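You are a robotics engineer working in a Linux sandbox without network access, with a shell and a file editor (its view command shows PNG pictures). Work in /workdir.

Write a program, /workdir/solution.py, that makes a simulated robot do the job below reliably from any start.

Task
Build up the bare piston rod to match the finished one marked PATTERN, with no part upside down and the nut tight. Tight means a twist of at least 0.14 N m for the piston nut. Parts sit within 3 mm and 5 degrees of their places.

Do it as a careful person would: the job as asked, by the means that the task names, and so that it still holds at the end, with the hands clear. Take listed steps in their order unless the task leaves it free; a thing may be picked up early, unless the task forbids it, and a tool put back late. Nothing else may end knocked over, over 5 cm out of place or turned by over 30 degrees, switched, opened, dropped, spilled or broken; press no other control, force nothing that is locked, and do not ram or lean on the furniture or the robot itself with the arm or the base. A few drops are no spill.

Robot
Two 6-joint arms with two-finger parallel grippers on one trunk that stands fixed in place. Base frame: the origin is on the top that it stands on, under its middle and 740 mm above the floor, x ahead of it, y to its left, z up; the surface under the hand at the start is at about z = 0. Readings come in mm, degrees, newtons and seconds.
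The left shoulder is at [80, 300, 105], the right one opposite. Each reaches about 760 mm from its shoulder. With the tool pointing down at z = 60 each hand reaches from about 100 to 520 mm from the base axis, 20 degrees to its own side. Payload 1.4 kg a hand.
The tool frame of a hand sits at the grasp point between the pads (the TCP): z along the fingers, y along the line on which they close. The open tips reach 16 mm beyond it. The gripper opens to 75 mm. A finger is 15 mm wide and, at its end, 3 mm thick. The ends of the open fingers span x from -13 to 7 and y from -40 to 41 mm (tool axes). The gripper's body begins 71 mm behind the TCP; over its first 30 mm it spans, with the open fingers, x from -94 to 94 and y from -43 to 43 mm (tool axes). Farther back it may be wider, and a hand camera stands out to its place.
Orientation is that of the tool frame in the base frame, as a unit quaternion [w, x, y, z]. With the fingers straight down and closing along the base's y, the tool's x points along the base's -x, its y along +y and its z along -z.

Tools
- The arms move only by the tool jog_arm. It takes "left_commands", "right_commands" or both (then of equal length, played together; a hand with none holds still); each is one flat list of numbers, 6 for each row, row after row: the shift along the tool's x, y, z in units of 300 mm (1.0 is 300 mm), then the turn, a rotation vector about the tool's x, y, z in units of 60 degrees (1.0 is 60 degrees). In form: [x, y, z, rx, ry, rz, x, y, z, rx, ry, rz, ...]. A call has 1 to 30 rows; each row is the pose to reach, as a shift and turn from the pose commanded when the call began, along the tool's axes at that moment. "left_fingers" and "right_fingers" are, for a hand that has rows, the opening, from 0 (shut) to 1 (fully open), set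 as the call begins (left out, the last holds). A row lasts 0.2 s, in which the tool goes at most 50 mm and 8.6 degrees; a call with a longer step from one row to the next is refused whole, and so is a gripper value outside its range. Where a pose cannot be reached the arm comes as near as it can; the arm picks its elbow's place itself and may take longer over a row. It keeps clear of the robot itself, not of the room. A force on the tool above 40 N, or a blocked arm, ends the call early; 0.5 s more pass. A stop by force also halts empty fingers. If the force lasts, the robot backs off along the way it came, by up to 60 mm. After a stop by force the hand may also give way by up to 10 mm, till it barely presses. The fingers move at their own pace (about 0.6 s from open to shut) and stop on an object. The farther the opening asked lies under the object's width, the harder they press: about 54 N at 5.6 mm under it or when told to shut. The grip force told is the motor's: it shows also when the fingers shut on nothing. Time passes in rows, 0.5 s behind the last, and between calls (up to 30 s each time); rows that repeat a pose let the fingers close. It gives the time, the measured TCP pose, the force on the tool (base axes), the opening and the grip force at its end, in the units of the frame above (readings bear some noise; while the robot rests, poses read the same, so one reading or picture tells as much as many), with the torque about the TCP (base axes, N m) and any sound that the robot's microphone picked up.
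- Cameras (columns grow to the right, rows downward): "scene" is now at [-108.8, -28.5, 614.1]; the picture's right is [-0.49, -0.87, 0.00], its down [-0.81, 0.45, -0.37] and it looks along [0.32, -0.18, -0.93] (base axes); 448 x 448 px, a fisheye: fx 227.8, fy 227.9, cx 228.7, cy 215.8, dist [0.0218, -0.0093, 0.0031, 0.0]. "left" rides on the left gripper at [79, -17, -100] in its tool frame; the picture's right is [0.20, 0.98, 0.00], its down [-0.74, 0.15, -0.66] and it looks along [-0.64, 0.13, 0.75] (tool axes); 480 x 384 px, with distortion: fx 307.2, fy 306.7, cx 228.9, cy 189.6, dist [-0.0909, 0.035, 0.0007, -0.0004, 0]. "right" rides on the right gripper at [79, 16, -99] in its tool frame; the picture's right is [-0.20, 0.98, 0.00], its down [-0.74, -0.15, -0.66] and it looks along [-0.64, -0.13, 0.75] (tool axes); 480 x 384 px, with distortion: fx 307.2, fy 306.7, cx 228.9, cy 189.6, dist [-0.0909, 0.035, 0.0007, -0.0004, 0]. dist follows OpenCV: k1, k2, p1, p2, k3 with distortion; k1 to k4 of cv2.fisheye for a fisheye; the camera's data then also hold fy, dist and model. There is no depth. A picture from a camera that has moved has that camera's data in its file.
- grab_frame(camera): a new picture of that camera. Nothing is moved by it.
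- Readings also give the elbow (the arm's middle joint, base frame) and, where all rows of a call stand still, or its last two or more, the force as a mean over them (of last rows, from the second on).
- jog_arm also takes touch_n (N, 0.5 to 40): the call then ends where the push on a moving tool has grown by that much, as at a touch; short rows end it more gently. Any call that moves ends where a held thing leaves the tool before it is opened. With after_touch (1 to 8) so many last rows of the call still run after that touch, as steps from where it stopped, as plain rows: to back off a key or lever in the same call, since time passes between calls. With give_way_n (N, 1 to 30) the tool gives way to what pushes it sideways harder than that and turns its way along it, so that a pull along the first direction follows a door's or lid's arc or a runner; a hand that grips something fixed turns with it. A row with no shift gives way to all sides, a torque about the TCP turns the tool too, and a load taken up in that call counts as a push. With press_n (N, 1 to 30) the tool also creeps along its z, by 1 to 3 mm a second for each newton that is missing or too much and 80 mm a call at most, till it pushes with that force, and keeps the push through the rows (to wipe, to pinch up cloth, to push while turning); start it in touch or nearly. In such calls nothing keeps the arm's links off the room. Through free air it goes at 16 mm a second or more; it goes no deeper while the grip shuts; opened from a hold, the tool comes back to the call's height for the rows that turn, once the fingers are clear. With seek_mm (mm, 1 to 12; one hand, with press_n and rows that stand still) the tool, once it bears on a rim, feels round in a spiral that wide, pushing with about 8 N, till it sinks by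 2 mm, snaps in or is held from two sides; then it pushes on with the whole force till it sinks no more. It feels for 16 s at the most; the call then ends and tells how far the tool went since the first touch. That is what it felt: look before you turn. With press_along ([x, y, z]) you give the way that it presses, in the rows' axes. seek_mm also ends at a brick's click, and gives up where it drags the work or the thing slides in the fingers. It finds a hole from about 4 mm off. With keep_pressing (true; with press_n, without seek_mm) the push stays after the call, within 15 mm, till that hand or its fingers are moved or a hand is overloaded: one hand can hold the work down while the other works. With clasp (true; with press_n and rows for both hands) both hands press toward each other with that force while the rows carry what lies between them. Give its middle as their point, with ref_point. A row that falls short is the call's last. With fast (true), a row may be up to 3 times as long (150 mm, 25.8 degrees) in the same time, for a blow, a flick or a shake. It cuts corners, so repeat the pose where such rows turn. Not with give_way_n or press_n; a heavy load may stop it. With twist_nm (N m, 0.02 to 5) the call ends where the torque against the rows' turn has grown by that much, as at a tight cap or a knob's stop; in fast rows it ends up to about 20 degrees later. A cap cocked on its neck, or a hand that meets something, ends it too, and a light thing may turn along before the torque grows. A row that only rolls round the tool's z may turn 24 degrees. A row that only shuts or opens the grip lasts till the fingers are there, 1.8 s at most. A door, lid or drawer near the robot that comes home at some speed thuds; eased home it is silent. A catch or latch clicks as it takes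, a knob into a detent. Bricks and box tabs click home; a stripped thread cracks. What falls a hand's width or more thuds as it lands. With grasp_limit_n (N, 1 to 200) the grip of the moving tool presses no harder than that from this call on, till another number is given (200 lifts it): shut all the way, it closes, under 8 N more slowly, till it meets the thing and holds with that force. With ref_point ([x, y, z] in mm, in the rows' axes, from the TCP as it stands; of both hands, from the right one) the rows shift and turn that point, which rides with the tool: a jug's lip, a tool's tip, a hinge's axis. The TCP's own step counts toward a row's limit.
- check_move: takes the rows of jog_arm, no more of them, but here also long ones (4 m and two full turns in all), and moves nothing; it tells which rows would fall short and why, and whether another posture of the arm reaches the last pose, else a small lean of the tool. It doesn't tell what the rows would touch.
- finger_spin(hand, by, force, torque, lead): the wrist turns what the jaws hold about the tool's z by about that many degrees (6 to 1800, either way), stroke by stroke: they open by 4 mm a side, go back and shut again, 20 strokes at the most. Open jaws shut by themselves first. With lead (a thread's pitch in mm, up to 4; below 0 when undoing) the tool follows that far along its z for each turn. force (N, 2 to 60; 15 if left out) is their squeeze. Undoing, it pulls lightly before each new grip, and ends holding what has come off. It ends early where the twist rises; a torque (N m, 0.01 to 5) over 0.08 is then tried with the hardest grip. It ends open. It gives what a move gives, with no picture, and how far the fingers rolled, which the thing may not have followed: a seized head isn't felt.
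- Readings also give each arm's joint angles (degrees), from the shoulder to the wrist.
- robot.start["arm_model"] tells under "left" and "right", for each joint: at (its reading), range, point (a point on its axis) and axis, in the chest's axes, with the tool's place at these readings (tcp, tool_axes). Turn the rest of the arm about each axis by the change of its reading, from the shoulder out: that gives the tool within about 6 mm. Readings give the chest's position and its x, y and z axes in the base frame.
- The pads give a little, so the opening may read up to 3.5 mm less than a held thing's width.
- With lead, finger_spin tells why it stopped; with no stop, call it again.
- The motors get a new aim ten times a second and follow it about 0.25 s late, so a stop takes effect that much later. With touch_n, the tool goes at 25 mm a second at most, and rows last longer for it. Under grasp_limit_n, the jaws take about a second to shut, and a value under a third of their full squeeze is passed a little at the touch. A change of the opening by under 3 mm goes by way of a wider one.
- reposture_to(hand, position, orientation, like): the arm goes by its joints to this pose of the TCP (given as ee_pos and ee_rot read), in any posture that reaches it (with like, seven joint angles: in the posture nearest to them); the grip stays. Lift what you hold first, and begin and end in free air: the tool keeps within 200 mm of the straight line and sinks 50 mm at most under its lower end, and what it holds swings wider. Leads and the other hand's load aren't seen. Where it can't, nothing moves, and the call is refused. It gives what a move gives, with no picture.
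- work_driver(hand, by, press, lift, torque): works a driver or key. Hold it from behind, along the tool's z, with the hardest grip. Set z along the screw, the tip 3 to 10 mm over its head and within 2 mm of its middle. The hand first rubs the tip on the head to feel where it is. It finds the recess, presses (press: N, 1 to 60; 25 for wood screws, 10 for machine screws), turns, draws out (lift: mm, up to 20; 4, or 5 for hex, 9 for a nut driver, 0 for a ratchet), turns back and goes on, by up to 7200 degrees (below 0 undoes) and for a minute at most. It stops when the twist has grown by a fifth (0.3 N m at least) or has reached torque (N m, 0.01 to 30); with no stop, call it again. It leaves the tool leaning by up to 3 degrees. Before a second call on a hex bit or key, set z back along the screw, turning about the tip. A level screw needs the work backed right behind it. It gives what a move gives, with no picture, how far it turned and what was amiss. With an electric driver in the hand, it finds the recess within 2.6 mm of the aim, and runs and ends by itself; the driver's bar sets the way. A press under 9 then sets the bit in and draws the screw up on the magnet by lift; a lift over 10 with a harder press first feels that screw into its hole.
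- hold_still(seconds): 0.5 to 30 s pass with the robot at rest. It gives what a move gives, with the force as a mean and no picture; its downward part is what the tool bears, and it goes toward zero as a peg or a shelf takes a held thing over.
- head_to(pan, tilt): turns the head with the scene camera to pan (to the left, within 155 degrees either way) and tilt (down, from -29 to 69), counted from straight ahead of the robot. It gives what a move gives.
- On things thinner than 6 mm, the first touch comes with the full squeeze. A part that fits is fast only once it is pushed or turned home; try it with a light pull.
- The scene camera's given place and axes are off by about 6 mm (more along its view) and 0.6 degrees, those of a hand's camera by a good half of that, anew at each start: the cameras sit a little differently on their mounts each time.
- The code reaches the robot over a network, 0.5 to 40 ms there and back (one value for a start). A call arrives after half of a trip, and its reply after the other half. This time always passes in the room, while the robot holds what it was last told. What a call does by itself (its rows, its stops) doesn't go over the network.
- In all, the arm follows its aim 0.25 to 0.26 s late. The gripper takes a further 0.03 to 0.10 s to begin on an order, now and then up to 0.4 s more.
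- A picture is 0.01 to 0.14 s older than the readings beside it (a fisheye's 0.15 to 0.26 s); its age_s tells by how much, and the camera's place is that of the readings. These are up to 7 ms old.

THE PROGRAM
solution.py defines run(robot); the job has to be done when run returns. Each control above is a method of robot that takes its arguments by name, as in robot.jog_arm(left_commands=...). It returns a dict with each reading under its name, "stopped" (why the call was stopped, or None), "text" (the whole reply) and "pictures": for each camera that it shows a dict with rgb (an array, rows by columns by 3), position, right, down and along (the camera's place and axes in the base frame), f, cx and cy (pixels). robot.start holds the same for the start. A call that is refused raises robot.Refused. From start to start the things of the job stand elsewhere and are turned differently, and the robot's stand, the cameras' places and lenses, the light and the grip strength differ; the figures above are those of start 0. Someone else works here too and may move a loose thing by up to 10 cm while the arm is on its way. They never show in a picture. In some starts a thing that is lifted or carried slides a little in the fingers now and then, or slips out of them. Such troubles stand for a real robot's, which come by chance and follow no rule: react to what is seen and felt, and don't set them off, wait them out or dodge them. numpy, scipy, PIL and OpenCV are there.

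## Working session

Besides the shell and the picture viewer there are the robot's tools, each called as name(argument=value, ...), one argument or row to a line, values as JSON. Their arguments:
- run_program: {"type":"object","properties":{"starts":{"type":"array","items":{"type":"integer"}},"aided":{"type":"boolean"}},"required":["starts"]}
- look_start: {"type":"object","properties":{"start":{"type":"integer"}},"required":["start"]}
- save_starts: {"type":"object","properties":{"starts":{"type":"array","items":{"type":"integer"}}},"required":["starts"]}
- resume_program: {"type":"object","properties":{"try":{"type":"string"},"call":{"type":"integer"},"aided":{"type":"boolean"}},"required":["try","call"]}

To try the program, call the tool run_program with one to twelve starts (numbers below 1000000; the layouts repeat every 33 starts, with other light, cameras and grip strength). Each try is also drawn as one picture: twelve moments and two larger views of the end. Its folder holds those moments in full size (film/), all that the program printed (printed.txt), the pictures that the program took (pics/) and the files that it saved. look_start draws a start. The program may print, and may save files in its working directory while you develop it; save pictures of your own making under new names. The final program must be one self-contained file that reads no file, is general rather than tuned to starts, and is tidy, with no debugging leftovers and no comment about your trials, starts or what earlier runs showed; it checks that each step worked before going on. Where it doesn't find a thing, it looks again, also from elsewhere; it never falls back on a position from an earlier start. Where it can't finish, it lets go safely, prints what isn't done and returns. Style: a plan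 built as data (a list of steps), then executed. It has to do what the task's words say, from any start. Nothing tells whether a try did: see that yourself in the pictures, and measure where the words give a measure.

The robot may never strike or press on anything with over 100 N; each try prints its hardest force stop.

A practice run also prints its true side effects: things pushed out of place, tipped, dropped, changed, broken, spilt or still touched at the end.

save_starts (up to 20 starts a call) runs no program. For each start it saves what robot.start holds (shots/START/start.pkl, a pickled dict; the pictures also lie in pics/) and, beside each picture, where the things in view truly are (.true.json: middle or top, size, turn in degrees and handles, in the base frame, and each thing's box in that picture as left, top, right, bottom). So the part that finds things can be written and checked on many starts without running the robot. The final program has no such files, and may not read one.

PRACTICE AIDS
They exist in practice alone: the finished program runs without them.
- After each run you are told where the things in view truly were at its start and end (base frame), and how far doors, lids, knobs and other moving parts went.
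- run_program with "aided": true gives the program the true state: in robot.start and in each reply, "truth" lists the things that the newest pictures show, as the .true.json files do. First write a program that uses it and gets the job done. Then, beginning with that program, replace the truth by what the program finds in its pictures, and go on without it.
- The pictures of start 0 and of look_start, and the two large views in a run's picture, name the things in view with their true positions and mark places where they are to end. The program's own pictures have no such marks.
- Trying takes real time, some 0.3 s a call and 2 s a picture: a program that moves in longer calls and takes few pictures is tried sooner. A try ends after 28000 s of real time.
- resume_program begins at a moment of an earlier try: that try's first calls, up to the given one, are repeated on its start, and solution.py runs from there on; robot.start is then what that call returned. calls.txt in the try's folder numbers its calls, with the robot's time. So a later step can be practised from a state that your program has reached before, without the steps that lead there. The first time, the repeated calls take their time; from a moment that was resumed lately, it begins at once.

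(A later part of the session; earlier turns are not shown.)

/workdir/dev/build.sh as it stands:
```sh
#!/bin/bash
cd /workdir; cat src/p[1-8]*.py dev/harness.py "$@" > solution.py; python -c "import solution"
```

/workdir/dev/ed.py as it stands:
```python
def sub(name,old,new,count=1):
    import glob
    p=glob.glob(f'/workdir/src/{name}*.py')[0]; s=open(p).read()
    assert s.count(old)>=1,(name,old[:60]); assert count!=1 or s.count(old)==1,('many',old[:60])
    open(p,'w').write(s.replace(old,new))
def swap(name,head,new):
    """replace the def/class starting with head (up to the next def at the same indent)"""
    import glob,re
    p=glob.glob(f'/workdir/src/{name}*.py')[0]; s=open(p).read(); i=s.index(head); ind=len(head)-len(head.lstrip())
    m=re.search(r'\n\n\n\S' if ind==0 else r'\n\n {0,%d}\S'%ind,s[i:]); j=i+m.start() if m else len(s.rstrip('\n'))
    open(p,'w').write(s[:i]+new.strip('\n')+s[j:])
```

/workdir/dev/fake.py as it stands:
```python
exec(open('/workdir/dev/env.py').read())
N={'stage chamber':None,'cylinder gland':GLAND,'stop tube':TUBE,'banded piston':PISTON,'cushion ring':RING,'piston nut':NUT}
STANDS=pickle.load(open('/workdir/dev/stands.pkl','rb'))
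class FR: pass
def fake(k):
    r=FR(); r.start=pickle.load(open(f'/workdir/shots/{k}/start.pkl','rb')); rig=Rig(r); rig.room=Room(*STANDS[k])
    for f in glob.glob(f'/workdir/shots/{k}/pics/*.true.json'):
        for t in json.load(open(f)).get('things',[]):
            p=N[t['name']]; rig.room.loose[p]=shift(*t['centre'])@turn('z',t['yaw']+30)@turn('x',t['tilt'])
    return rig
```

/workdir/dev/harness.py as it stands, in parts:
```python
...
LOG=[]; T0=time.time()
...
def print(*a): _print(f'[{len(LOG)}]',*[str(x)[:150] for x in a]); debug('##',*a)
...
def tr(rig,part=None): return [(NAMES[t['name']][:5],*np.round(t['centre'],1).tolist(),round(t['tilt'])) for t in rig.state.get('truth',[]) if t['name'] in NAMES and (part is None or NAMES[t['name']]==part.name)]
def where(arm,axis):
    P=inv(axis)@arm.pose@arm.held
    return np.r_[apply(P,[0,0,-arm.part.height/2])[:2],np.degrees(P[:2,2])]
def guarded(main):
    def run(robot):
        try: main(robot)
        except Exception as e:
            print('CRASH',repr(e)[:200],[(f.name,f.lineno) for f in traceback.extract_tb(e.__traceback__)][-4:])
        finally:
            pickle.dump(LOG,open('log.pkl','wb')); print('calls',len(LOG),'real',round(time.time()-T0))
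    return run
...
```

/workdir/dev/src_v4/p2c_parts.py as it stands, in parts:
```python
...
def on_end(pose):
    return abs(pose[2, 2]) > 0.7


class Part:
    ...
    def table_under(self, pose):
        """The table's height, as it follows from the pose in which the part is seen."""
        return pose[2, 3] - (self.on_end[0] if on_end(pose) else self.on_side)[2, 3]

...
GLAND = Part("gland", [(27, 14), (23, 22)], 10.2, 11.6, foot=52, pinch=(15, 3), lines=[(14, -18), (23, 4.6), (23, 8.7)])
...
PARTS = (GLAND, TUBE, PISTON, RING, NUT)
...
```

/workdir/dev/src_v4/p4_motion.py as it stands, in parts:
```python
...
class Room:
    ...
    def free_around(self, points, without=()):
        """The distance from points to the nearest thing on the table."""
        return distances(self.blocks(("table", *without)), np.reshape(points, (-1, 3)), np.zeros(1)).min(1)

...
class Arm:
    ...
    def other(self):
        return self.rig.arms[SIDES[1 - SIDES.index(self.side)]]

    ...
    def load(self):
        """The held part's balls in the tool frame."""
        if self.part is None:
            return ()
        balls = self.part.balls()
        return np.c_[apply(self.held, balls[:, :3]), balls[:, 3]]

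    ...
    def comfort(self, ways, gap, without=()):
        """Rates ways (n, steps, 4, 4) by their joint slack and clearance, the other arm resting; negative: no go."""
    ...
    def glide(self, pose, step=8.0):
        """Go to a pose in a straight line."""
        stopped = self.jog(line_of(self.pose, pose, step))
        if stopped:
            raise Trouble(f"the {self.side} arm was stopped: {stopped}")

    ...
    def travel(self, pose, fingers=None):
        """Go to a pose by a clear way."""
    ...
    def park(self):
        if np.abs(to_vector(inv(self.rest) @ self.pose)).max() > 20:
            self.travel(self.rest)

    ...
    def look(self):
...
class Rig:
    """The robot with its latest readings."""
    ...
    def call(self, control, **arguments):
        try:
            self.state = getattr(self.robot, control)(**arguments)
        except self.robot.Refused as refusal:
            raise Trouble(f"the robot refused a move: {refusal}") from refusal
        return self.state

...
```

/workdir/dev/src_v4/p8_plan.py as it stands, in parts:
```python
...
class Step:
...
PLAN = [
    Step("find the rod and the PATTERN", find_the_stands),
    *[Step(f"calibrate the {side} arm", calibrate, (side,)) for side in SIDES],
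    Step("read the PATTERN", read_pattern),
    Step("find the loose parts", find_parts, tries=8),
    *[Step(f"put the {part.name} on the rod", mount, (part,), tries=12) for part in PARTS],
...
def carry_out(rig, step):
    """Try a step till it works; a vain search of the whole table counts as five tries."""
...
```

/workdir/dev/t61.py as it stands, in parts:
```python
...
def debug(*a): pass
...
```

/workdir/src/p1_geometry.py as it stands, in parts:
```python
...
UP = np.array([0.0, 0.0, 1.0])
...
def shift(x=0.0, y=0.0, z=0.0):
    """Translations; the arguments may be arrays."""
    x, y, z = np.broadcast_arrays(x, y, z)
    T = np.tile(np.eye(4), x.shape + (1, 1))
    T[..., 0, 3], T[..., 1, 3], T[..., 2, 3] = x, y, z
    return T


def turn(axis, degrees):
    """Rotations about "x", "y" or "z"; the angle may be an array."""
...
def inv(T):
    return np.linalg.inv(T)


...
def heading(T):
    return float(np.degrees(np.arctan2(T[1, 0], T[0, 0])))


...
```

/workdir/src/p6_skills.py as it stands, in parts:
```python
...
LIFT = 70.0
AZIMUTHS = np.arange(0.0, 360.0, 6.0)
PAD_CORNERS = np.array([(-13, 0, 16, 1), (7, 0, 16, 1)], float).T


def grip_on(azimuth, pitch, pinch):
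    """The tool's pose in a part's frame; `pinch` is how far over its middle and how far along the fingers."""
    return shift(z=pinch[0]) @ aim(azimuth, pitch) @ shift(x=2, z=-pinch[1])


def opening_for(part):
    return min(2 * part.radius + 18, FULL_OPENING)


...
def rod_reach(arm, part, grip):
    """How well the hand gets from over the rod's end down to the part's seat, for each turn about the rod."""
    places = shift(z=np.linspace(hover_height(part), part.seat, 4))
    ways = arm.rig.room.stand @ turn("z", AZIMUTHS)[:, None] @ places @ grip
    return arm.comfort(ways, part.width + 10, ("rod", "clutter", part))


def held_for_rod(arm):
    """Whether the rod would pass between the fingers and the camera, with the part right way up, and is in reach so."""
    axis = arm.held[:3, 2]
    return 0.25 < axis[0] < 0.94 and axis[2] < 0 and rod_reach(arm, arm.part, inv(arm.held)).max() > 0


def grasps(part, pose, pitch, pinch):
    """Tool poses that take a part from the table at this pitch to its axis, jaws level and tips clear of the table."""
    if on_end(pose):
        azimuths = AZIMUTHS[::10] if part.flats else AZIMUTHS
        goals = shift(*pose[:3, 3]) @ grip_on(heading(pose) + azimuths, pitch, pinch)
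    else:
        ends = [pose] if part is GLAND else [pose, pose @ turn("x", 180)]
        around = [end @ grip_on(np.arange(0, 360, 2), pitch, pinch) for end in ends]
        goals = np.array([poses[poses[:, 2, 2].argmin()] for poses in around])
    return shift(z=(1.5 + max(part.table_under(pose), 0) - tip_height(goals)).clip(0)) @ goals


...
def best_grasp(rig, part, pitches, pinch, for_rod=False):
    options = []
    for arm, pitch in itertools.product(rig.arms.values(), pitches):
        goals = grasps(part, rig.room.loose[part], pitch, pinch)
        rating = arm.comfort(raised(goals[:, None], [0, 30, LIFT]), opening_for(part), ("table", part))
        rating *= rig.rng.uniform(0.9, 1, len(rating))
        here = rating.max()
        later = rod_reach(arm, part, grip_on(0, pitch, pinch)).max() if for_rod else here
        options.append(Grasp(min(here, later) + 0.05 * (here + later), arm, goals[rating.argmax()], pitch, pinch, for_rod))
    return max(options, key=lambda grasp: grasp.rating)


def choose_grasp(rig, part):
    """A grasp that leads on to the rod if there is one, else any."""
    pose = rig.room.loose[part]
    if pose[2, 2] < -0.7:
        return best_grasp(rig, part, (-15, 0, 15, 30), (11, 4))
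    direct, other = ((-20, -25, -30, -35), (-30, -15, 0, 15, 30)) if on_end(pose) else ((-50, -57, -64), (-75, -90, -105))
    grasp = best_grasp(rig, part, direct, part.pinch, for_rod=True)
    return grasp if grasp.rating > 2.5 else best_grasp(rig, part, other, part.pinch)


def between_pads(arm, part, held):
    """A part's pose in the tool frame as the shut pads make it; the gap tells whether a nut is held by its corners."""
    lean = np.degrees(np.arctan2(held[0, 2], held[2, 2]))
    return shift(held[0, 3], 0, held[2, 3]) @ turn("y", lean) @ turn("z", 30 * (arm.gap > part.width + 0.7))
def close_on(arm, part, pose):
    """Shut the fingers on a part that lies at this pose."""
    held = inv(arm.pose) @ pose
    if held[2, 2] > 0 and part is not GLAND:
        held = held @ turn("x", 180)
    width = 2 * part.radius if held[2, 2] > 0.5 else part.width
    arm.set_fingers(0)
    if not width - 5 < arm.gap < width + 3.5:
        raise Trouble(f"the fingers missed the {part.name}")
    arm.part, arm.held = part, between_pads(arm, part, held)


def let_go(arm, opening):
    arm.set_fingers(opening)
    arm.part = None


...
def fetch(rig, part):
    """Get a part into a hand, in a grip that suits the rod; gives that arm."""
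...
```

```bash
cd /workdir; sed -n 125,262p src/p6_skills.py; grep -n "tip_height\|raised(\|stance" src/*.py | cut -c1-170; cat dev/ed.py
```

```text
        arm.held = held


def pick_up(rig, part):
    """Take a part from the table. It may be moved meanwhile, so it is looked at three times on the way down."""
    room, grasp = rig.room, choose_grasp(rig, part)
    arm, opening, gone = grasp.arm, opening_for(part), Trouble(f"the {part.name} is not where it was")
    debug("pick", part.name, arm.side, grasp.rating, grasp.pitch, room.loose[part][:3, 3], room.loose[part][:3, 2])

    def goal_at(pose):
        goals = grasps(part, pose, grasp.pitch, grasp.pinch)
        misses = np.linalg.norm(to_vector(inv(grasp.goal) @ goals), axis=1)
        if misses.min() > 28 or abs(pose[2, 2] - planned[2, 2]) > 0.5:
            raise gone
        return goals[misses.argmin()]

    def seen_again(pose):
        fit = fit_edges([arm.look()], part.shape, pose, (3, 3, 2, 0.5, 0.5, 5), (6, 4, 3, 2, 1.5))
        debug("   seen again", fit.quality, (fit.pose - pose)[:3, 3], arm.reading("force"))
        if fit.quality < 0.3 or np.linalg.norm((fit.pose - pose)[:2, 3]) > 5:
            raise gone
        return fit.pose

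    planned = room.loose[part]
    if grasp.rating <= 0:
        room.forget(part)
        raise Trouble(f"no hand gets at the {part.name}")
    arm.other.park()
    arm.travel(raised(grasp.goal, LIFT), FULL_OPENING)
    pose = notice(rig, arm.look(), [part]).get(part)
    if pose is None:
        room.forget(part)
        raise gone
    goal = goal_at(pose)
    if arm.comfort(raised(goal, [0, 30])[None], opening, ("table", part))[0] < -1.4:
        raise Trouble(f"something is in the way of taking the {part.name}")
    arm.settle(raised(goal, 2 * pose[2, 3] + 10 - tip_height(goal)), 2)
    arm.set_fingers(opening)
    pose = seen_again(pose)
    arm.settle(goal_at(pose))
    pose = seen_again(pose)
    room.forget(part)
    close_on(arm, part, pose)
    arm.stance = shift(*-pose[:2, 3]) @ arm.pose @ arm.held
    arm.glide(raised(goal, LIFT), 6)
    measure_held(arm, arm.look())


def set_down(arm):
    """Put the held part on a free place of the table, if possible one from where it can be taken for the rod."""
    rig, part, n = arm.rig, arm.part, 600
    spots = shift(rig.rng.uniform(150, 430, n), rig.rng.uniform(-330, 330, n))
    places = spots @ turn("z", rig.rng.uniform(0, 360, n)) @ arm.stance
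    rating = arm.comfort(shift(z=[0, 30, LIFT]) @ (places @ inv(arm.held))[:, None], opening_for(part), ("table",))
    rating = np.minimum(rating, rig.room.free_around(places[:, :3, 3]) - part.radius - 35)
    options = []
    for place in places[np.argsort(-rating)[:min(8, np.sum(rating > 0))]]:
        rig.room.loose[part] = place
        grasp = choose_grasp(rig, part)
        options.append((grasp.rating + 100 * grasp.for_rod, place))
        del rig.room.loose[part]
    if not options:
        raise Trouble(f"there is no free place for the {part.name}")
    place = max(options, key=lambda option: option[0])[1]
    debug("set down", part.name, place[:3, 3], [round(o[0], 1) for o in options])
    arm.other.park()
    arm.travel(shift(z=LIFT) @ place @ inv(arm.held))
    measure_held(arm, arm.look())
    arm.settle(shift(z=14) @ place @ inv(arm.held), 1.5)
    arm.jog(line_of(arm.pose, shift(z=-2) @ place @ inv(arm.held), 2), touch_n=6)
    let_go(arm, opening_for(part))
    arm.glide(shift(z=LIFT) @ arm.pose)
    rig.room.loose[part] = place


def choose_handover(giver, taker):
    """Where the giver holds the gland out, and the taker's grip on it, fingers crossed."""
    rng, n, best = giver.rig.rng, 6000, (0, None, None)
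    places = shift(rng.uniform(130, 430, n), rng.uniform(-220, 220, n), rng.uniform(110, 330, n))
    yaw, tilt, roll = (rng.uniform(*span, n) for span in ((-180, 180), (40, 140), (-180, 180)))
    glands = places @ turn("z", yaw) @ turn("y", tilt) @ turn("z", roll)
    giving = glands[:, None] @ inv(giver.held) @ shift(z=[0, -45])
    reached = giver.slack(giver.joints_for(giving)).min(1) > 8
    glands, giving = glands[reached], giving[reached]
    for cross in (90, -90):
        grip = grip_on(heading(inv(giver.held)[:, [1]]) - 90 + cross, -50, (12, 3))
        taking = glands[:, None] @ shift(z=[0, 45]) @ grip
        for i in np.flatnonzero(taker.slack(taker.joints_for(taking)).min(1) > 8)[:150]:
            ways = [(giver, giver.joints_for(giving[i])), (taker, taker.joints_for(taking[i]))]
            room = min(arm.clearance(q, FULL_OPENING, ("other arm",)).min() for arm, q in ways)
            balls = [arm_balls(arm.sign, q[0], 66) for arm, q in ways]
            apart = [ball_gap(centres[:LINK_BALLS], radii[:LINK_BALLS], *other)
                     for (centres, radii), other in (balls, balls[::-1])]
            rating = min(min(arm.slack(q).min() for arm, q in ways), 20) + min(room, *apart, 40) - glands[i, 2, 3] / 15
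            if min(room, *apart) > 20 and rating > best[0]:
                best = rating, giving[i, 0], grip
    if best[1] is None:
        raise Trouble("the hands find no place to meet")
    debug("handover", best[0], (best[1] @ giver.held)[:3, 3])
    return best[1:]


def hand_over(giver):
    """Pass the gland to the other hand, which takes it by its other end."""
    taker = giver.other
    taker.park()
    offer, grip = choose_handover(giver, taker)
    giver.travel(offer)
    measure_held(giver, giver.look())
    gland = giver.pose @ giver.held
    taker.travel(gland @ shift(z=45) @ grip, FULL_OPENING)
    for back in (14, 0):
        view = taker.look()
        fit = fit_edges([view], GLAND.shape, search(view, GLAND.shape, gland, 25), (5, 5, 5, 1.5, 1.5, 1.5), (5, 4, 3, 2, 1.5))
        debug("taker sees", fit.quality, to_vector(inv(gland) @ fit.pose))
        if fit.quality < 0.3:
            raise Trouble("the gland is not seen in the other hand")
        gland = fit.pose
        taker.settle(gland @ shift(z=back) @ grip)
    close_on(taker, GLAND, gland)
    taker.stance = GLAND.on_end[0]
    let_go(giver, FULL_OPENING)
    giver.glide(giver.pose @ shift(z=-45))
    measure_held(taker, taker.look())


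def fetch(rig, part):
    """Get a part into a hand, in a grip that suits the rod; gives that arm."""
    for _ in range(6):
        arm = rig.holder(part)
        if arm is None:
            find_parts(rig, [part])
            pick_up(rig, part)
        elif held_for_rod(arm):
            return arm
        elif part is GLAND and arm.held[2, 2] > 0.5:
            hand_over(arm)
        else:
src/p2c_parts.py:90:    return fit_on_table(view, part, [shift(*top[:2]) @ stance @ spin for stance in part.on_end for spin in part.spins])
src/p2c_parts.py:120:    stances = [turn("z", yaw) @ part.on_side for yaw in range(0, 180 * len(part.on_end), 12)]
src/p2c_parts.py:121:    stances += [stance @ spin for stance in part.on_end for spin in part.spins]
src/p2c_parts.py:122:    candidates = [slid_to_edges(view, part, shift(*spot[:2]) @ stance, 36)
src/p2c_parts.py:124:                  if np.linalg.norm(spot - view.pose[:3, 3]) < 360 for stance in stances]
src/p4_motion.py:17:def distances(blocks, centres, radii):
src/p4_motion.py:58:        """The distance from points to the nearest thing on the table."""
src/p4_motion.py:59:        return distances(self.blocks(("table", *without)), np.reshape(points, (-1, 3)), np.zeros(1)).min(1)
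src/p4_motion.py:65:        room = distances(blocks, np.linspace(eyes, 0.1 * eyes + 0.9 * targets, 30), np.zeros(1)).min(0)
src/p4_motion.py:84:        self.part, self.held, self.stance = None, np.eye(4), np.eye(4)
src/p4_motion.py:139:        """The least distance between this arm, at joint angles (n, 6), and anything else."""
src/p4_motion.py:143:        least = distances(self.rig.room.blocks(without), centres[:, UPPER_BALLS:], radii[UPPER_BALLS:]).min((1, 2))
src/p4_motion.py:144:        least = np.minimum(least, distances(ARM_BASES, as_read[:, LINK_BALLS:], sizes[LINK_BALLS:]).min((1, 2)) - 2)
src/p4_motion.py:305:    def viewpoints(self, target, distance, elevation, without=()):
src/p4_motion.py:311:        eyes = target - sight * rng.uniform(*distance, (n, 1))
src/p5_survey.py:84:def view_of(rig, target, distance, elevation, without=()):
src/p5_survey.py:89:            poses, joints = arm.viewpoints(target, distance, (0.6 * elevation, 1.5 * elevation), without)
src/p6_skills.py:17:def tip_height(poses):
src/p6_skills.py:21:def raised(poses, heights):
src/p6_skills.py:53:    return shift(z=(1.5 + max(part.table_under(pose), 0) - tip_height(goals)).clip(0)) @ goals
src/p6_skills.py:70:        rating = arm.comfort(raised(goals[:, None], [0, 30, LIFT]), opening_for(part), ("table", part))
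src/p6_skills.py:153:    arm.travel(raised(grasp.goal, LIFT), FULL_OPENING)
src/p6_skills.py:159:    if arm.comfort(raised(goal, [0, 30])[None], opening, ("table", part))[0] < -1.4:
src/p6_skills.py:161:    arm.settle(raised(goal, 2 * pose[2, 3] + 10 - tip_height(goal)), 2)
src/p6_skills.py:168:    arm.stance = shift(*-pose[:2, 3]) @ arm.pose @ arm.held
src/p6_skills.py:169:    arm.glide(raised(goal, LIFT), 6)
src/p6_skills.py:177:    places = spots @ turn("z", rig.rng.uniform(0, 360, n)) @ arm.stance
src/p6_skills.py:245:    taker.stance = GLAND.on_end[0]
src/p7_rod.py:117:    arm.stance = part.on_end[0]
src/p8_plan.py:66:            debug("   trouble", type(trouble).__name__, tr(rig), traceback.format_exc() * isinstance(trouble, ValueError))
src/p8_plan.py:67:            used += 5 if isinstance(trouble, Lost) else 1
def sub(name,old,new,count=1):
    import glob
    p=glob.glob(f'/workdir/src/{name}*.py')[0]; s=open(p).read()
    assert s.count(old)>=1,(name,old[:60]); assert count!=1 or s.count(old)==1,('many',old[:60])
    open(p,'w').write(s.replace(old,new))
def swap(name,head,new):
    """replace the def/class starting with head (up to the next def at the same indent)"""
    import glob,re
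    p=glob.glob(f'/workdir/src/{name}*.py')[0]; s=open(p).read(); i=s.index(head); ind=len(head)-len(head.lstrip())
    m=re.search(r'\n\n\n\S' if ind==0 else r'\n\n {0,%d}\S'%ind,s[i:]); j=i+m.start() if m else len(s.rstrip('\n'))
    open(p,'w').write(s[:i]+new.strip('\n')+s[j:])
```

```bash
cd /workdir; python - <<'E'
import sys; sys.path.insert(0,'dev')
from ed import *
sub('p6','PAD_CORNERS = np.array([(-13, 0, 16, 1), (7, 0, 16, 1)], float).T\n','ROLLS = np.array([0.0, -16.0, 16.0])    # of the jaws, about a part that lies on its side\n')
swap('p6','def tip_height(','''
def tip_height(poses, part):
    """How high the lowest corner is of the fingers, opened for this part."""
    half = opening_for(part) / 2 + 3
    return (poses[..., 2, :] @ np.transpose(list(itertools.product((-13, 7), (-half, half), [16], [1])))).min(-1)
''')
swap('p6','def raised(','''
def raised(poses, heights):
    """Tool poses lifted off the table: up along the pads, or back along the fingers where the camera hangs under them."""
    ways = np.where(poses[..., 2:3, 0] < 0, poses[..., :3, 2], UP - poses[..., 2:3, 1] * poses[..., :3, 1])
    return shift(*np.moveaxis(ways / ways[..., 2:] * np.asarray(heights)[..., None], -1, 0)) @ poses
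''')
swap('p6','def held_for_rod(','''
def held_for_rod(arm):
    """Whether the part is held by its upper half, the rod would pass between fingers and camera, and is in reach so."""
    axis, grip = arm.held[:3, 2], inv(arm.held)
    return 0.25 < axis[0] < 0.94 and axis[2] < 0 and grip[2, 3] > -4 and rod_reach(arm, arm.part, grip).max() > 0
''')
swap('p6','def grasps(','''
def grasps(part, pose, pitch, pinch):
    """Tool poses that take a part from the table at this pitch to its axis, the tips clear of the table."""
    if on_end(pose):
        azimuths = AZIMUTHS[::10] if part.flats else AZIMUTHS
        goals = shift(*pose[:3, 3]) @ grip_on(heading(pose) + azimuths, pitch, pinch)
    else:
        ends = [pose] if part is GLAND else [pose, pose @ turn("x", 180)]
        goals = np.concatenate([end @ grip_on(heading(inv(end)[:, [2]]) + 180 * (pitch > 0) + ROLLS, pitch, pinch) for end in ends])
    return shift(z=(1.5 + max(part.table_under(pose), 0) - tip_height(goals, part)).clip(0)) @ goals
''')
sub('p6','        rating *= rig.rng.uniform(0.9, 1, len(rating))\n','        rating *= rig.rng.uniform(0.9, 1, len(rating)) - 2.4 * np.abs(goals[:, 2, 1])\n')
swap('p6','def choose_grasp(','''
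def choose_grasp(rig, part):
    """A grasp that leads on to the rod if there is one, else any; level jaws are preferred."""
    pose = rig.room.loose[part]
    if pose[2, 2] < -0.7:
        return best_grasp(rig, part, (-15, 0, 15, 30), (11, 4))
    grasp = best_grasp(rig, part, (-20, -25, -30, -35) if on_end(pose) else (-50, -57, -64), part.pinch, for_rod=True)
    if grasp.rating > 2.5:
        return grasp
    if on_end(pose):
        return best_grasp(rig, part, (-30, -15, 0, 15, 30), part.pinch)
    return best_grasp(rig, part, np.r_[-120:-59:15, 60:121:15], (-11, 3) if part is GLAND else part.pinch)
''')
sub('p6','    width = 2 * part.radius if held[2, 2] > 0.5 else part.width\n','    width = 2 * part.radius if part is GLAND and inv(held)[2, 3] < 0 else part.width\n')
sub('p6','10 - tip_height(goal))','10 - tip_height(goal, part))')
sub('p6','elif part is GLAND and arm.held[2, 2] > 0.5:','elif arm.stance[2, 2] < -0.7:')
sub('p6','debug("pick", part.name, arm.side, grasp.rating, grasp.pitch,','debug("pick", part.name, arm.side, grasp.rating, grasp.pitch, "roll", round(grasp.goal[2, 1], 2),')
E
time OMP_NUM_THREADS=1 python dev/t61.py; python - <<'E'
import pickle
R=pickle.load(open('/workdir/dev/t61.pkl','rb'))
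for x in R:
    if x[6]<=0: print(x[:8])
E
```

```text
gland lying 192 no grasp 2 of those with >25 free 0
gland on end 84 no grasp 0 of those with >25 free 0
stop tube lying 209 no grasp 1 of those with >25 free 0
stop tube on end 82 no grasp 1 of those with >25 free 0
piston lying 194 no grasp 3 of those with >25 free 2
piston on end 75 no grasp 1 of those with >25 free 1
cushion ring lying 196 no grasp 1 of those with >25 free 1
cushion ring on end 92 no grasp 1 of those with >25 free 0
nut lying 170 no grasp 1 of those with >25 free 1
nut on end 71 no grasp 2 of those with >25 free 1
(1, 'nut', False, [398.0, 19.0], 298, 12, np.float64(-1.1), False)
(7, 'stop tube', False, [439.0, 71.0], 160, 4, np.float64(-0.2), False)
(7, 'nut', False, [562.0, 42.0], 41, 129, np.float64(-3.8), False)
(8, 'piston', True, [652.0, -119.0], 96, 86, np.float64(-24.1), False)
(12, 'piston', False, [662.0, 68.0], 207, 93, np.float64(-37.4), False)
(19, 'gland', True, [220.0, -237.0], 196, 6, np.float64(-1.7), False)
(20, 'stop tube', True, [174.0, -18.0], 44, 0, np.float64(-0.3), False)
(20, 'piston', True, [54.0, 61.0], 317, 8, np.float64(-0.1), False)
(29, 'cushion ring', True, [420.0, 10.0], 172, 55, np.float64(-1.0), False)
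(30, 'gland', True, [45.0, 70.0], 312, 6, np.float64(-0.3), False)
(30, 'piston', True, [-61.0, -141.0], 108, 72, np.float64(-1.3), False)
(30, 'cushion ring', False, [285.0, -17.0], 189, 4, np.float64(-0.5), False)
(30, 'nut', True, [149.0, 22.0], 346, 28, np.float64(-0.2), False)
real	0m25.474s
user	0m46.512s
sys	0m1.057s
```

```bash
cd /workdir; python - <<'E'
import sys; sys.path.insert(0,'dev')
from ed import *
swap('p6','def held_for_rod(','''
def held_for_rod(arm):
    """Whether the part is held by its upper end, the rod would pass between fingers and camera, and is in reach so."""
    part, axis = arm.part, arm.held[:3, 2]
    return arm.gap < part.width + 3.5 and 0.25 < axis[0] < 0.94 and axis[2] < 0 and rod_reach(arm, part, inv(arm.held)).max() > 0
''')
sub('p6','''    rating = arm.comfort(shift(z=[0, 30, LIFT]) @ (places @ inv(arm.held))[:, None], opening_for(part), ("table",))
''','''    rating = arm.comfort(raised((places @ inv(arm.held))[:, None], [0, 30, LIFT]), opening_for(part), ("table",))
''')
sub('p6','arm.travel(shift(z=LIFT) @ place @ inv(arm.held))','arm.travel(raised(place @ inv(arm.held), LIFT))')
sub('p6','arm.glide(shift(z=LIFT) @ arm.pose)','arm.glide(raised(arm.pose, LIFT))')
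sub('p6','''        goals = np.concatenate([end @ grip_on(heading(inv(end)[:, [2]]) + 180 * (pitch > 0) + ROLLS, pitch, pinch) for end in ends])
''','''        azimuths = 180 * (pitch > 0) + ROLLS
        goals = np.concatenate([end @ grip_on(heading(inv(end)[:, [2]]) + azimuths, pitch, pinch) for end in ends])
''')
E
cat > dev/sab2.py <<'E'
FORCE={}
_choose=choose_grasp
def choose_grasp(rig,part):
    global ROLLS
    mode=FORCE.get(part) if sys._getframe(1).f_code.co_name=='pick_up' and not on_end(rig.room.loose[part]) else None
    if mode is None: return _choose(rig,part)
    FORCE[part]=None
    rng=np.random.default_rng(len(LOG)); keep=ROLLS
    if part is not GLAND or rng.random()<.5: ROLLS=np.array([-16.,16])
    try:
        if part is GLAND or rng.random()<.5:
            for p in rng.permutation(np.r_[-120:-59:15,60:121:15]):
                g=best_grasp(rig,part,(p,),(-11,3) if part is GLAND else part.pinch)
                if g.rating>2: return g
        g=_choose(rig,part)
    finally: ROLLS=keep
    return g if g.rating>0 else _choose(rig,part)
def lay_down(rig,part):
    arm=fetch(rig,part); n=3000; rng=np.random.default_rng(int(abs(rig.room.stand[0,3])*1000)+len(LOG))
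    side=shift(z=part.radius+4)@turn('y',90)
    places=shift(rng.uniform(100,470,n),rng.uniform(-400,400,n))@turn('z',rng.uniform(0,360,n))@side@turn('z',180*rng.integers(0,2,n))
    goals=places@inv(arm.held); goals=shift(z=(6-tip_height(goals,part)).clip(0))@goals
    rating=arm.comfort(shift(z=[-6,30,LIFT])@goals[:,None],opening_for(part),('table',))
    ok=(rating>3)&(rig.room.free_around(places[:,:3,3])>part.radius+20)&(goals[:,2,2]<-.2)
    if not ok.any(): debug('no place to lay'); return
    k=np.flatnonzero(ok)[0]; place,goal=places[k],goals[k]
    arm.other.park(); arm.travel(shift(z=LIFT)@goal); arm.glide(goal); let_go(arm,opening_for(part)); arm.glide(shift(z=LIFT+20)@goal)
    rig.call('hold_still',seconds=2); arm.look()
    rig.room.last_seen[part]=place[:3,3]+np.r_[rng.normal(size=2)*30,0]; FORCE[part]=1
    debug('laid',part.name,place[:3,3],tr(rig,part))
_main=run
def run(robot):
    rig=Rig(robot)
    for step in PLAN[:5]: assert carry_out(rig,step)
    k=int(abs(rig.room.stand[1,3])*997)%3
    for i,part in enumerate(PARTS):
        if i in ((0,2,4),(0,1,4),(0,1,2,3))[k]: carry_out(rig,Step('lay',lay_down,(part,),2))
        if not carry_out(rig,PLAN[5+i]): return
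    print('mounted all')
run=guarded(run)
E
dev/build.sh dev/sab2.py; OMP_NUM_THREADS=1 python dev/t61.py | head -3
```

```text
gland lying 192 no grasp 2 of those with >25 free 0
gland on end 84 no grasp 0 of those with >25 free 0
stop tube lying 209 no grasp 1 of those with >25 free 0
```

run_program(
  starts=[34,35,36,37,41,44,47,58,59,60],
  aided=true,
)

```text
start 34: the program ran to its end; ended at 501 s after 273 calls; force stops 0; side effects: none; picture: runs/023_start34/film.png
truly, at the start (base frame, mm): cylinder gland middle [379.0, 230.0, 18.0], turned -77.0 degrees; stop tube middle [380.0, -68.0, 15.0], turned 16.0 degrees; banded piston middle [155.0, -223.0, 13.0], turned -26.0 degrees; cushion ring middle [300.0, 234.0, 6.0], turned -172.0 degrees; piston nut middle [390.0, -137.0, 9.0], turned -91.0 degrees
truly, at the end (base frame, mm): cylinder gland middle [330.0, 25.0, 70.0], turned 173.0 degrees; stop tube middle [330.0, 25.0, 103.0], turned -109.0 degrees; banded piston middle [330.0, 25.0, 155.0], turned 132.0 degrees; cushion ring middle [330.0, 25.0, 174.0], turned 150.0 degrees; piston nut middle [330.0, 25.0, 199.0], turned -108.0 degrees
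[244] lay: something is in the way of taking the nut
[273] mounted all
[273] calls 273 real 652

start 35: the program ran to its end; ended at 489 s after 286 calls; force stops 0; side effects: none; picture: runs/023_start35/film.png
truly, at the start (base frame, mm): cylinder gland middle [418.0, 134.0, 18.0], turned -62.0 degrees; stop tube middle [355.0, -196.0, 15.0], turned 129.0 degrees; banded piston middle [446.0, -176.0, 13.0], turned 139.0 degrees; cushion ring middle [302.0, 240.0, 6.0], turned -171.0 degrees; piston nut middle [416.0, -275.0, 9.0], turned -5.0 degrees
truly, at the end (base frame, mm): cylinder gland middle [380.0, -25.0, 70.0], turned 148.0 degrees; stop tube middle [380.0, -25.0, 103.0], turned 148.0 degrees; banded piston middle [380.0, -25.0, 155.0], turned 150.0 degrees; cushion ring middle [380.0, -25.0, 174.0], turned -77.0 degrees; piston nut middle [380.0, -25.0, 199.0], turned 8.0 degrees
[55] lay: the gland is not where it was
[269] put the nut on the rod: the nut does not go onto the rod
[286] mounted all
[286] calls 286 real 624

start 36: the program ran to its end; ended at 528 s after 287 calls; force stops 0; side effects: none; picture: runs/023_start36/film.png
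truly, at the start (base frame, mm): cylinder gland middle [297.0, 217.0, 18.0], turned -96.0 degrees; stop tube middle [189.0, -33.0, 15.0], turned 75.0 degrees; banded piston middle [323.0, -228.0, 13.0], turned -153.0 degrees; cushion ring middle [419.0, 327.0, 6.0], turned 142.0 degrees; piston nut middle [236.0, -302.0, 9.0], turned 3.0 degrees
truly, at the end (base frame, mm): cylinder gland middle [330.0, 25.0, 70.0], turned -145.0 degrees; stop tube middle [330.0, 25.0, 103.0], turned -75.0 degrees; banded piston middle [330.0, 25.0, 155.0], turned -91.0 degrees; cushion ring middle [330.0, 25.0, 174.0], turned -135.0 degrees; piston nut middle [330.0, 25.0, 199.0], turned 82.0 degrees
[253] lay: the nut is not where it was
[258] lay: the nut is not where it was
[287] mounted all
[287] calls 287 real 681

start 37: the program ran to its end; ended at 490 s after 277 calls; force stops 0; side effects: none; picture: runs/023_start37/film.png
truly, at the start (base frame, mm): cylinder gland middle [340.0, 164.0, 18.0], turned -103.0 degrees; stop tube middle [455.0, -185.0, 15.0], turned 98.0 degrees; banded piston middle [271.0, -329.0, 13.0], turned -6.0 degrees; cushion ring middle [367.0, 93.0, 6.0], turned 1.0 degrees
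truly, at the end (base frame, mm): cylinder gland middle [330.0, -25.0, 70.0], turned -16.0 degrees; stop tube middle [330.0, -25.0, 103.0], turned 109.0 degrees; banded piston middle [330.0, -25.0, 155.0], turned 52.0 degrees; cushion ring middle [330.0, -25.0, 174.0], turned 119.0 degrees; piston nut middle [330.0, -25.0, 199.0], turned -48.0 degrees
[111] put the gland on the rod: the right arm finds no clear way
[277] mounted all
[277] calls 277 real 663

start 41: the program ran to its end; ended at 453 s after 287 calls; force stops 0; side effects: none; picture: runs/023_start41/film.png
truly, at the start (base frame, mm): cylinder gland middle [233.0, 138.0, 18.0], turned -86.0 degrees; stop tube middle [432.0, -199.0, 15.0], turned 73.0 degrees; banded piston middle [462.0, -81.0, 13.0], turned -6.0 degrees; cushion ring middle [369.0, -138.0, 6.0], turned 98.0 degrees; piston nut middle [234.0, -143.0, 9.0], turned 52.0 degrees
truly, at the end (base frame, mm): cylinder gland middle [380.0, -25.0, 70.0], turned 42.0 degrees; stop tube middle [380.0, -25.0, 103.0], turned 75.0 degrees; banded piston middle [380.0, -25.0, 155.0], turned -10.0 degrees; cushion ring middle [380.0, -25.0, 174.0], turned 94.0 degrees; piston nut middle [380.0, -25.0, 199.0], turned -175.0 degrees
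[149] lay: the stop tube is not where it was
[154] lay: the stop tube is not where it was
[287] mounted all
[287] calls 287 real 574

start 44: the program ran to its end; ended at 709 s after 376 calls; force stops 0; side effects: none; picture: runs/023_start44/film.png
truly, at the start (base frame, mm): cylinder gland middle [410.0, 114.0, 18.0], turned -95.0 degrees; stop tube middle [224.0, -204.0, 15.0], turned -144.0 degrees; banded piston middle [149.0, -78.0, 13.0], turned -56.0 degrees; cushion ring middle [449.0, -36.0, 6.0], turned -12.0 degrees; piston nut middle [436.0, -300.0, 9.0], turned 14.0 degrees
truly, at the end (base frame, mm): cylinder gland middle [330.0, -75.0, 70.0], turned 107.0 degrees; stop tube middle [330.0, -75.0, 103.0], turned -138.0 degrees; banded piston middle [330.0, -75.0, 155.0], turned -1.0 degrees; cushion ring middle [330.0, -75.0, 174.0], turned -18.0 degrees; piston nut middle [330.0, -75.0, 199.0], turned 180.0 degrees
[87] lay: the left arm was stopped on its way: stopped in row 10 (left hand): the held thing left the tool; the commanded pose is now the measured one
[243] put the piston on the rod: the right arm was stopped on its way: stopped in row 12 (right hand): the held thing left the tool; the commanded pose is n
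[267] put the piston on the rod: the left arm was stopped: stopped in row 16 (left hand): the held thing left the tool; the commanded pose is now the measur
[346] lay: the nut is not where it was
[376] mounted all
[376] calls 376 real 901

start 47: the program ran to its end; ended at 498 s after 293 calls; force stops 0; side effects: none; picture: runs/023_start47/film.png
truly, at the start (base frame, mm): cylinder gland middle [136.0, 84.0, 18.0], turned -115.0 degrees; stop tube middle [330.0, -352.0, 15.0], turned 173.0 degrees; banded piston middle [330.0, -188.0, 13.0], turned 171.0 degrees; cushion ring middle [217.0, 222.0, 6.0], turned 167.0 degrees; piston nut middle [184.0, -72.0, 9.0], turned 130.0 degrees
truly, at the end (base frame, mm): cylinder gland middle [280.0, -25.0, 70.0], turned -173.0 degrees; stop tube middle [280.0, -25.0, 103.0], turned -122.0 degrees; banded piston middle [280.0, -25.0, 155.0], turned -165.0 degrees; cushion ring middle [280.0, -25.0, 174.0], turned -116.0 degrees; piston nut middle [280.0, -25.0, 199.0], turned -149.0 degrees
[277] put the nut on the rod: the nut does not go onto the rod
[293] mounted all
[293] calls 293 real 673

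start 58: the program ran to its end; ended at 513 s after 302 calls; force stops 0; side effects: none; picture: runs/023_start58/film.png
truly, at the start (base frame, mm): cylinder gland middle [149.0, 82.0, 18.0], turned -102.0 degrees; stop tube middle [383.0, -59.0, 15.0], turned 6.0 degrees; banded piston middle [148.0, -37.0, 13.0], turned -83.0 degrees; cushion ring middle [316.0, 236.0, 6.0], turned 143.0 degrees; piston nut middle [234.0, -165.0, 9.0], turned -51.0 degrees
truly, at the end (base frame, mm): cylinder gland middle [280.0, -25.0, 70.0], turned -134.0 degrees; stop tube middle [280.0, -25.0, 103.0], turned -101.0 degrees; banded piston middle [280.0, -25.0, 155.0], turned 155.0 degrees; cushion ring middle [280.0, -25.0, 174.0], turned 82.0 degrees; piston nut middle [280.0, -25.0, 199.0], turned -150.0 degrees
[58] lay: the gland is not where it was
[63] lay: the gland is not where it was
[201] put the cushion ring on the rod: the left arm was stopped on its way: stopped in row 12 (left hand): the held thing left the tool; the commanded pose 
[250] lay: the right arm was stopped: stopped in row 8 (right hand): the held thing left the tool; the commanded pose is now the measured one
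[281] put the nut on the rod: the nut does not go onto the rod
[302] mounted all
[302] calls 302 real 646

start 59: the program ran to its end; ended at 513 s after 288 calls; force stops 0; side effects: none; picture: runs/023_start59/film.png
truly, at the start (base frame, mm): cylinder gland middle [221.0, 173.0, 18.0], turned -62.0 degrees; stop tube middle [418.0, -44.0, 15.0], turned -44.0 degrees; banded piston middle [398.0, 132.0, 13.0], turned 178.0 degrees; cushion ring middle [250.0, 64.0, 6.0], turned 125.0 degrees
truly, at the end (base frame, mm): cylinder gland middle [330.0, 25.0, 70.0], turned -58.0 degrees; stop tube middle [330.0, 25.0, 103.0], turned 84.0 degrees; banded piston middle [330.0, 25.0, 155.0], turned -73.0 degrees; cushion ring middle [330.0, 25.0, 174.0], turned 102.0 degrees; piston nut middle [330.0, 25.0, 199.0], turned 144.0 degrees
[54] lay: the gland is not where it was
[288] mounted all
[288] calls 288 real 662

start 60: the program ran to its end; ended at 453 s after 271 calls; force stops 0; side effects: none; picture: runs/023_start60/film.png
truly, at the start (base frame, mm): cylinder gland middle [283.0, 23.0, 18.0], turned -92.0 degrees; stop tube middle [325.0, -79.0, 15.0], turned 49.0 degrees; banded piston middle [269.0, -369.0, 13.0], turned 166.0 degrees; cushion ring middle [430.0, 100.0, 6.0], turned 93.0 degrees; piston nut middle [149.0, -149.0, 9.0], turned -54.0 degrees
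truly, at the end (base frame, mm): cylinder gland middle [330.0, -175.0, 70.0], turned 58.0 degrees; stop tube middle [331.0, -175.0, 103.0], turned 55.0 degrees; banded piston middle [330.0, -175.0, 155.0], turned 88.0 degrees; cushion ring middle [330.0, -175.0, 174.0], turned 81.0 degrees; piston nut middle [330.0, -175.0, 199.0], turned 8.0 degrees
[271] mounted all
[271] calls 271 real 606
```

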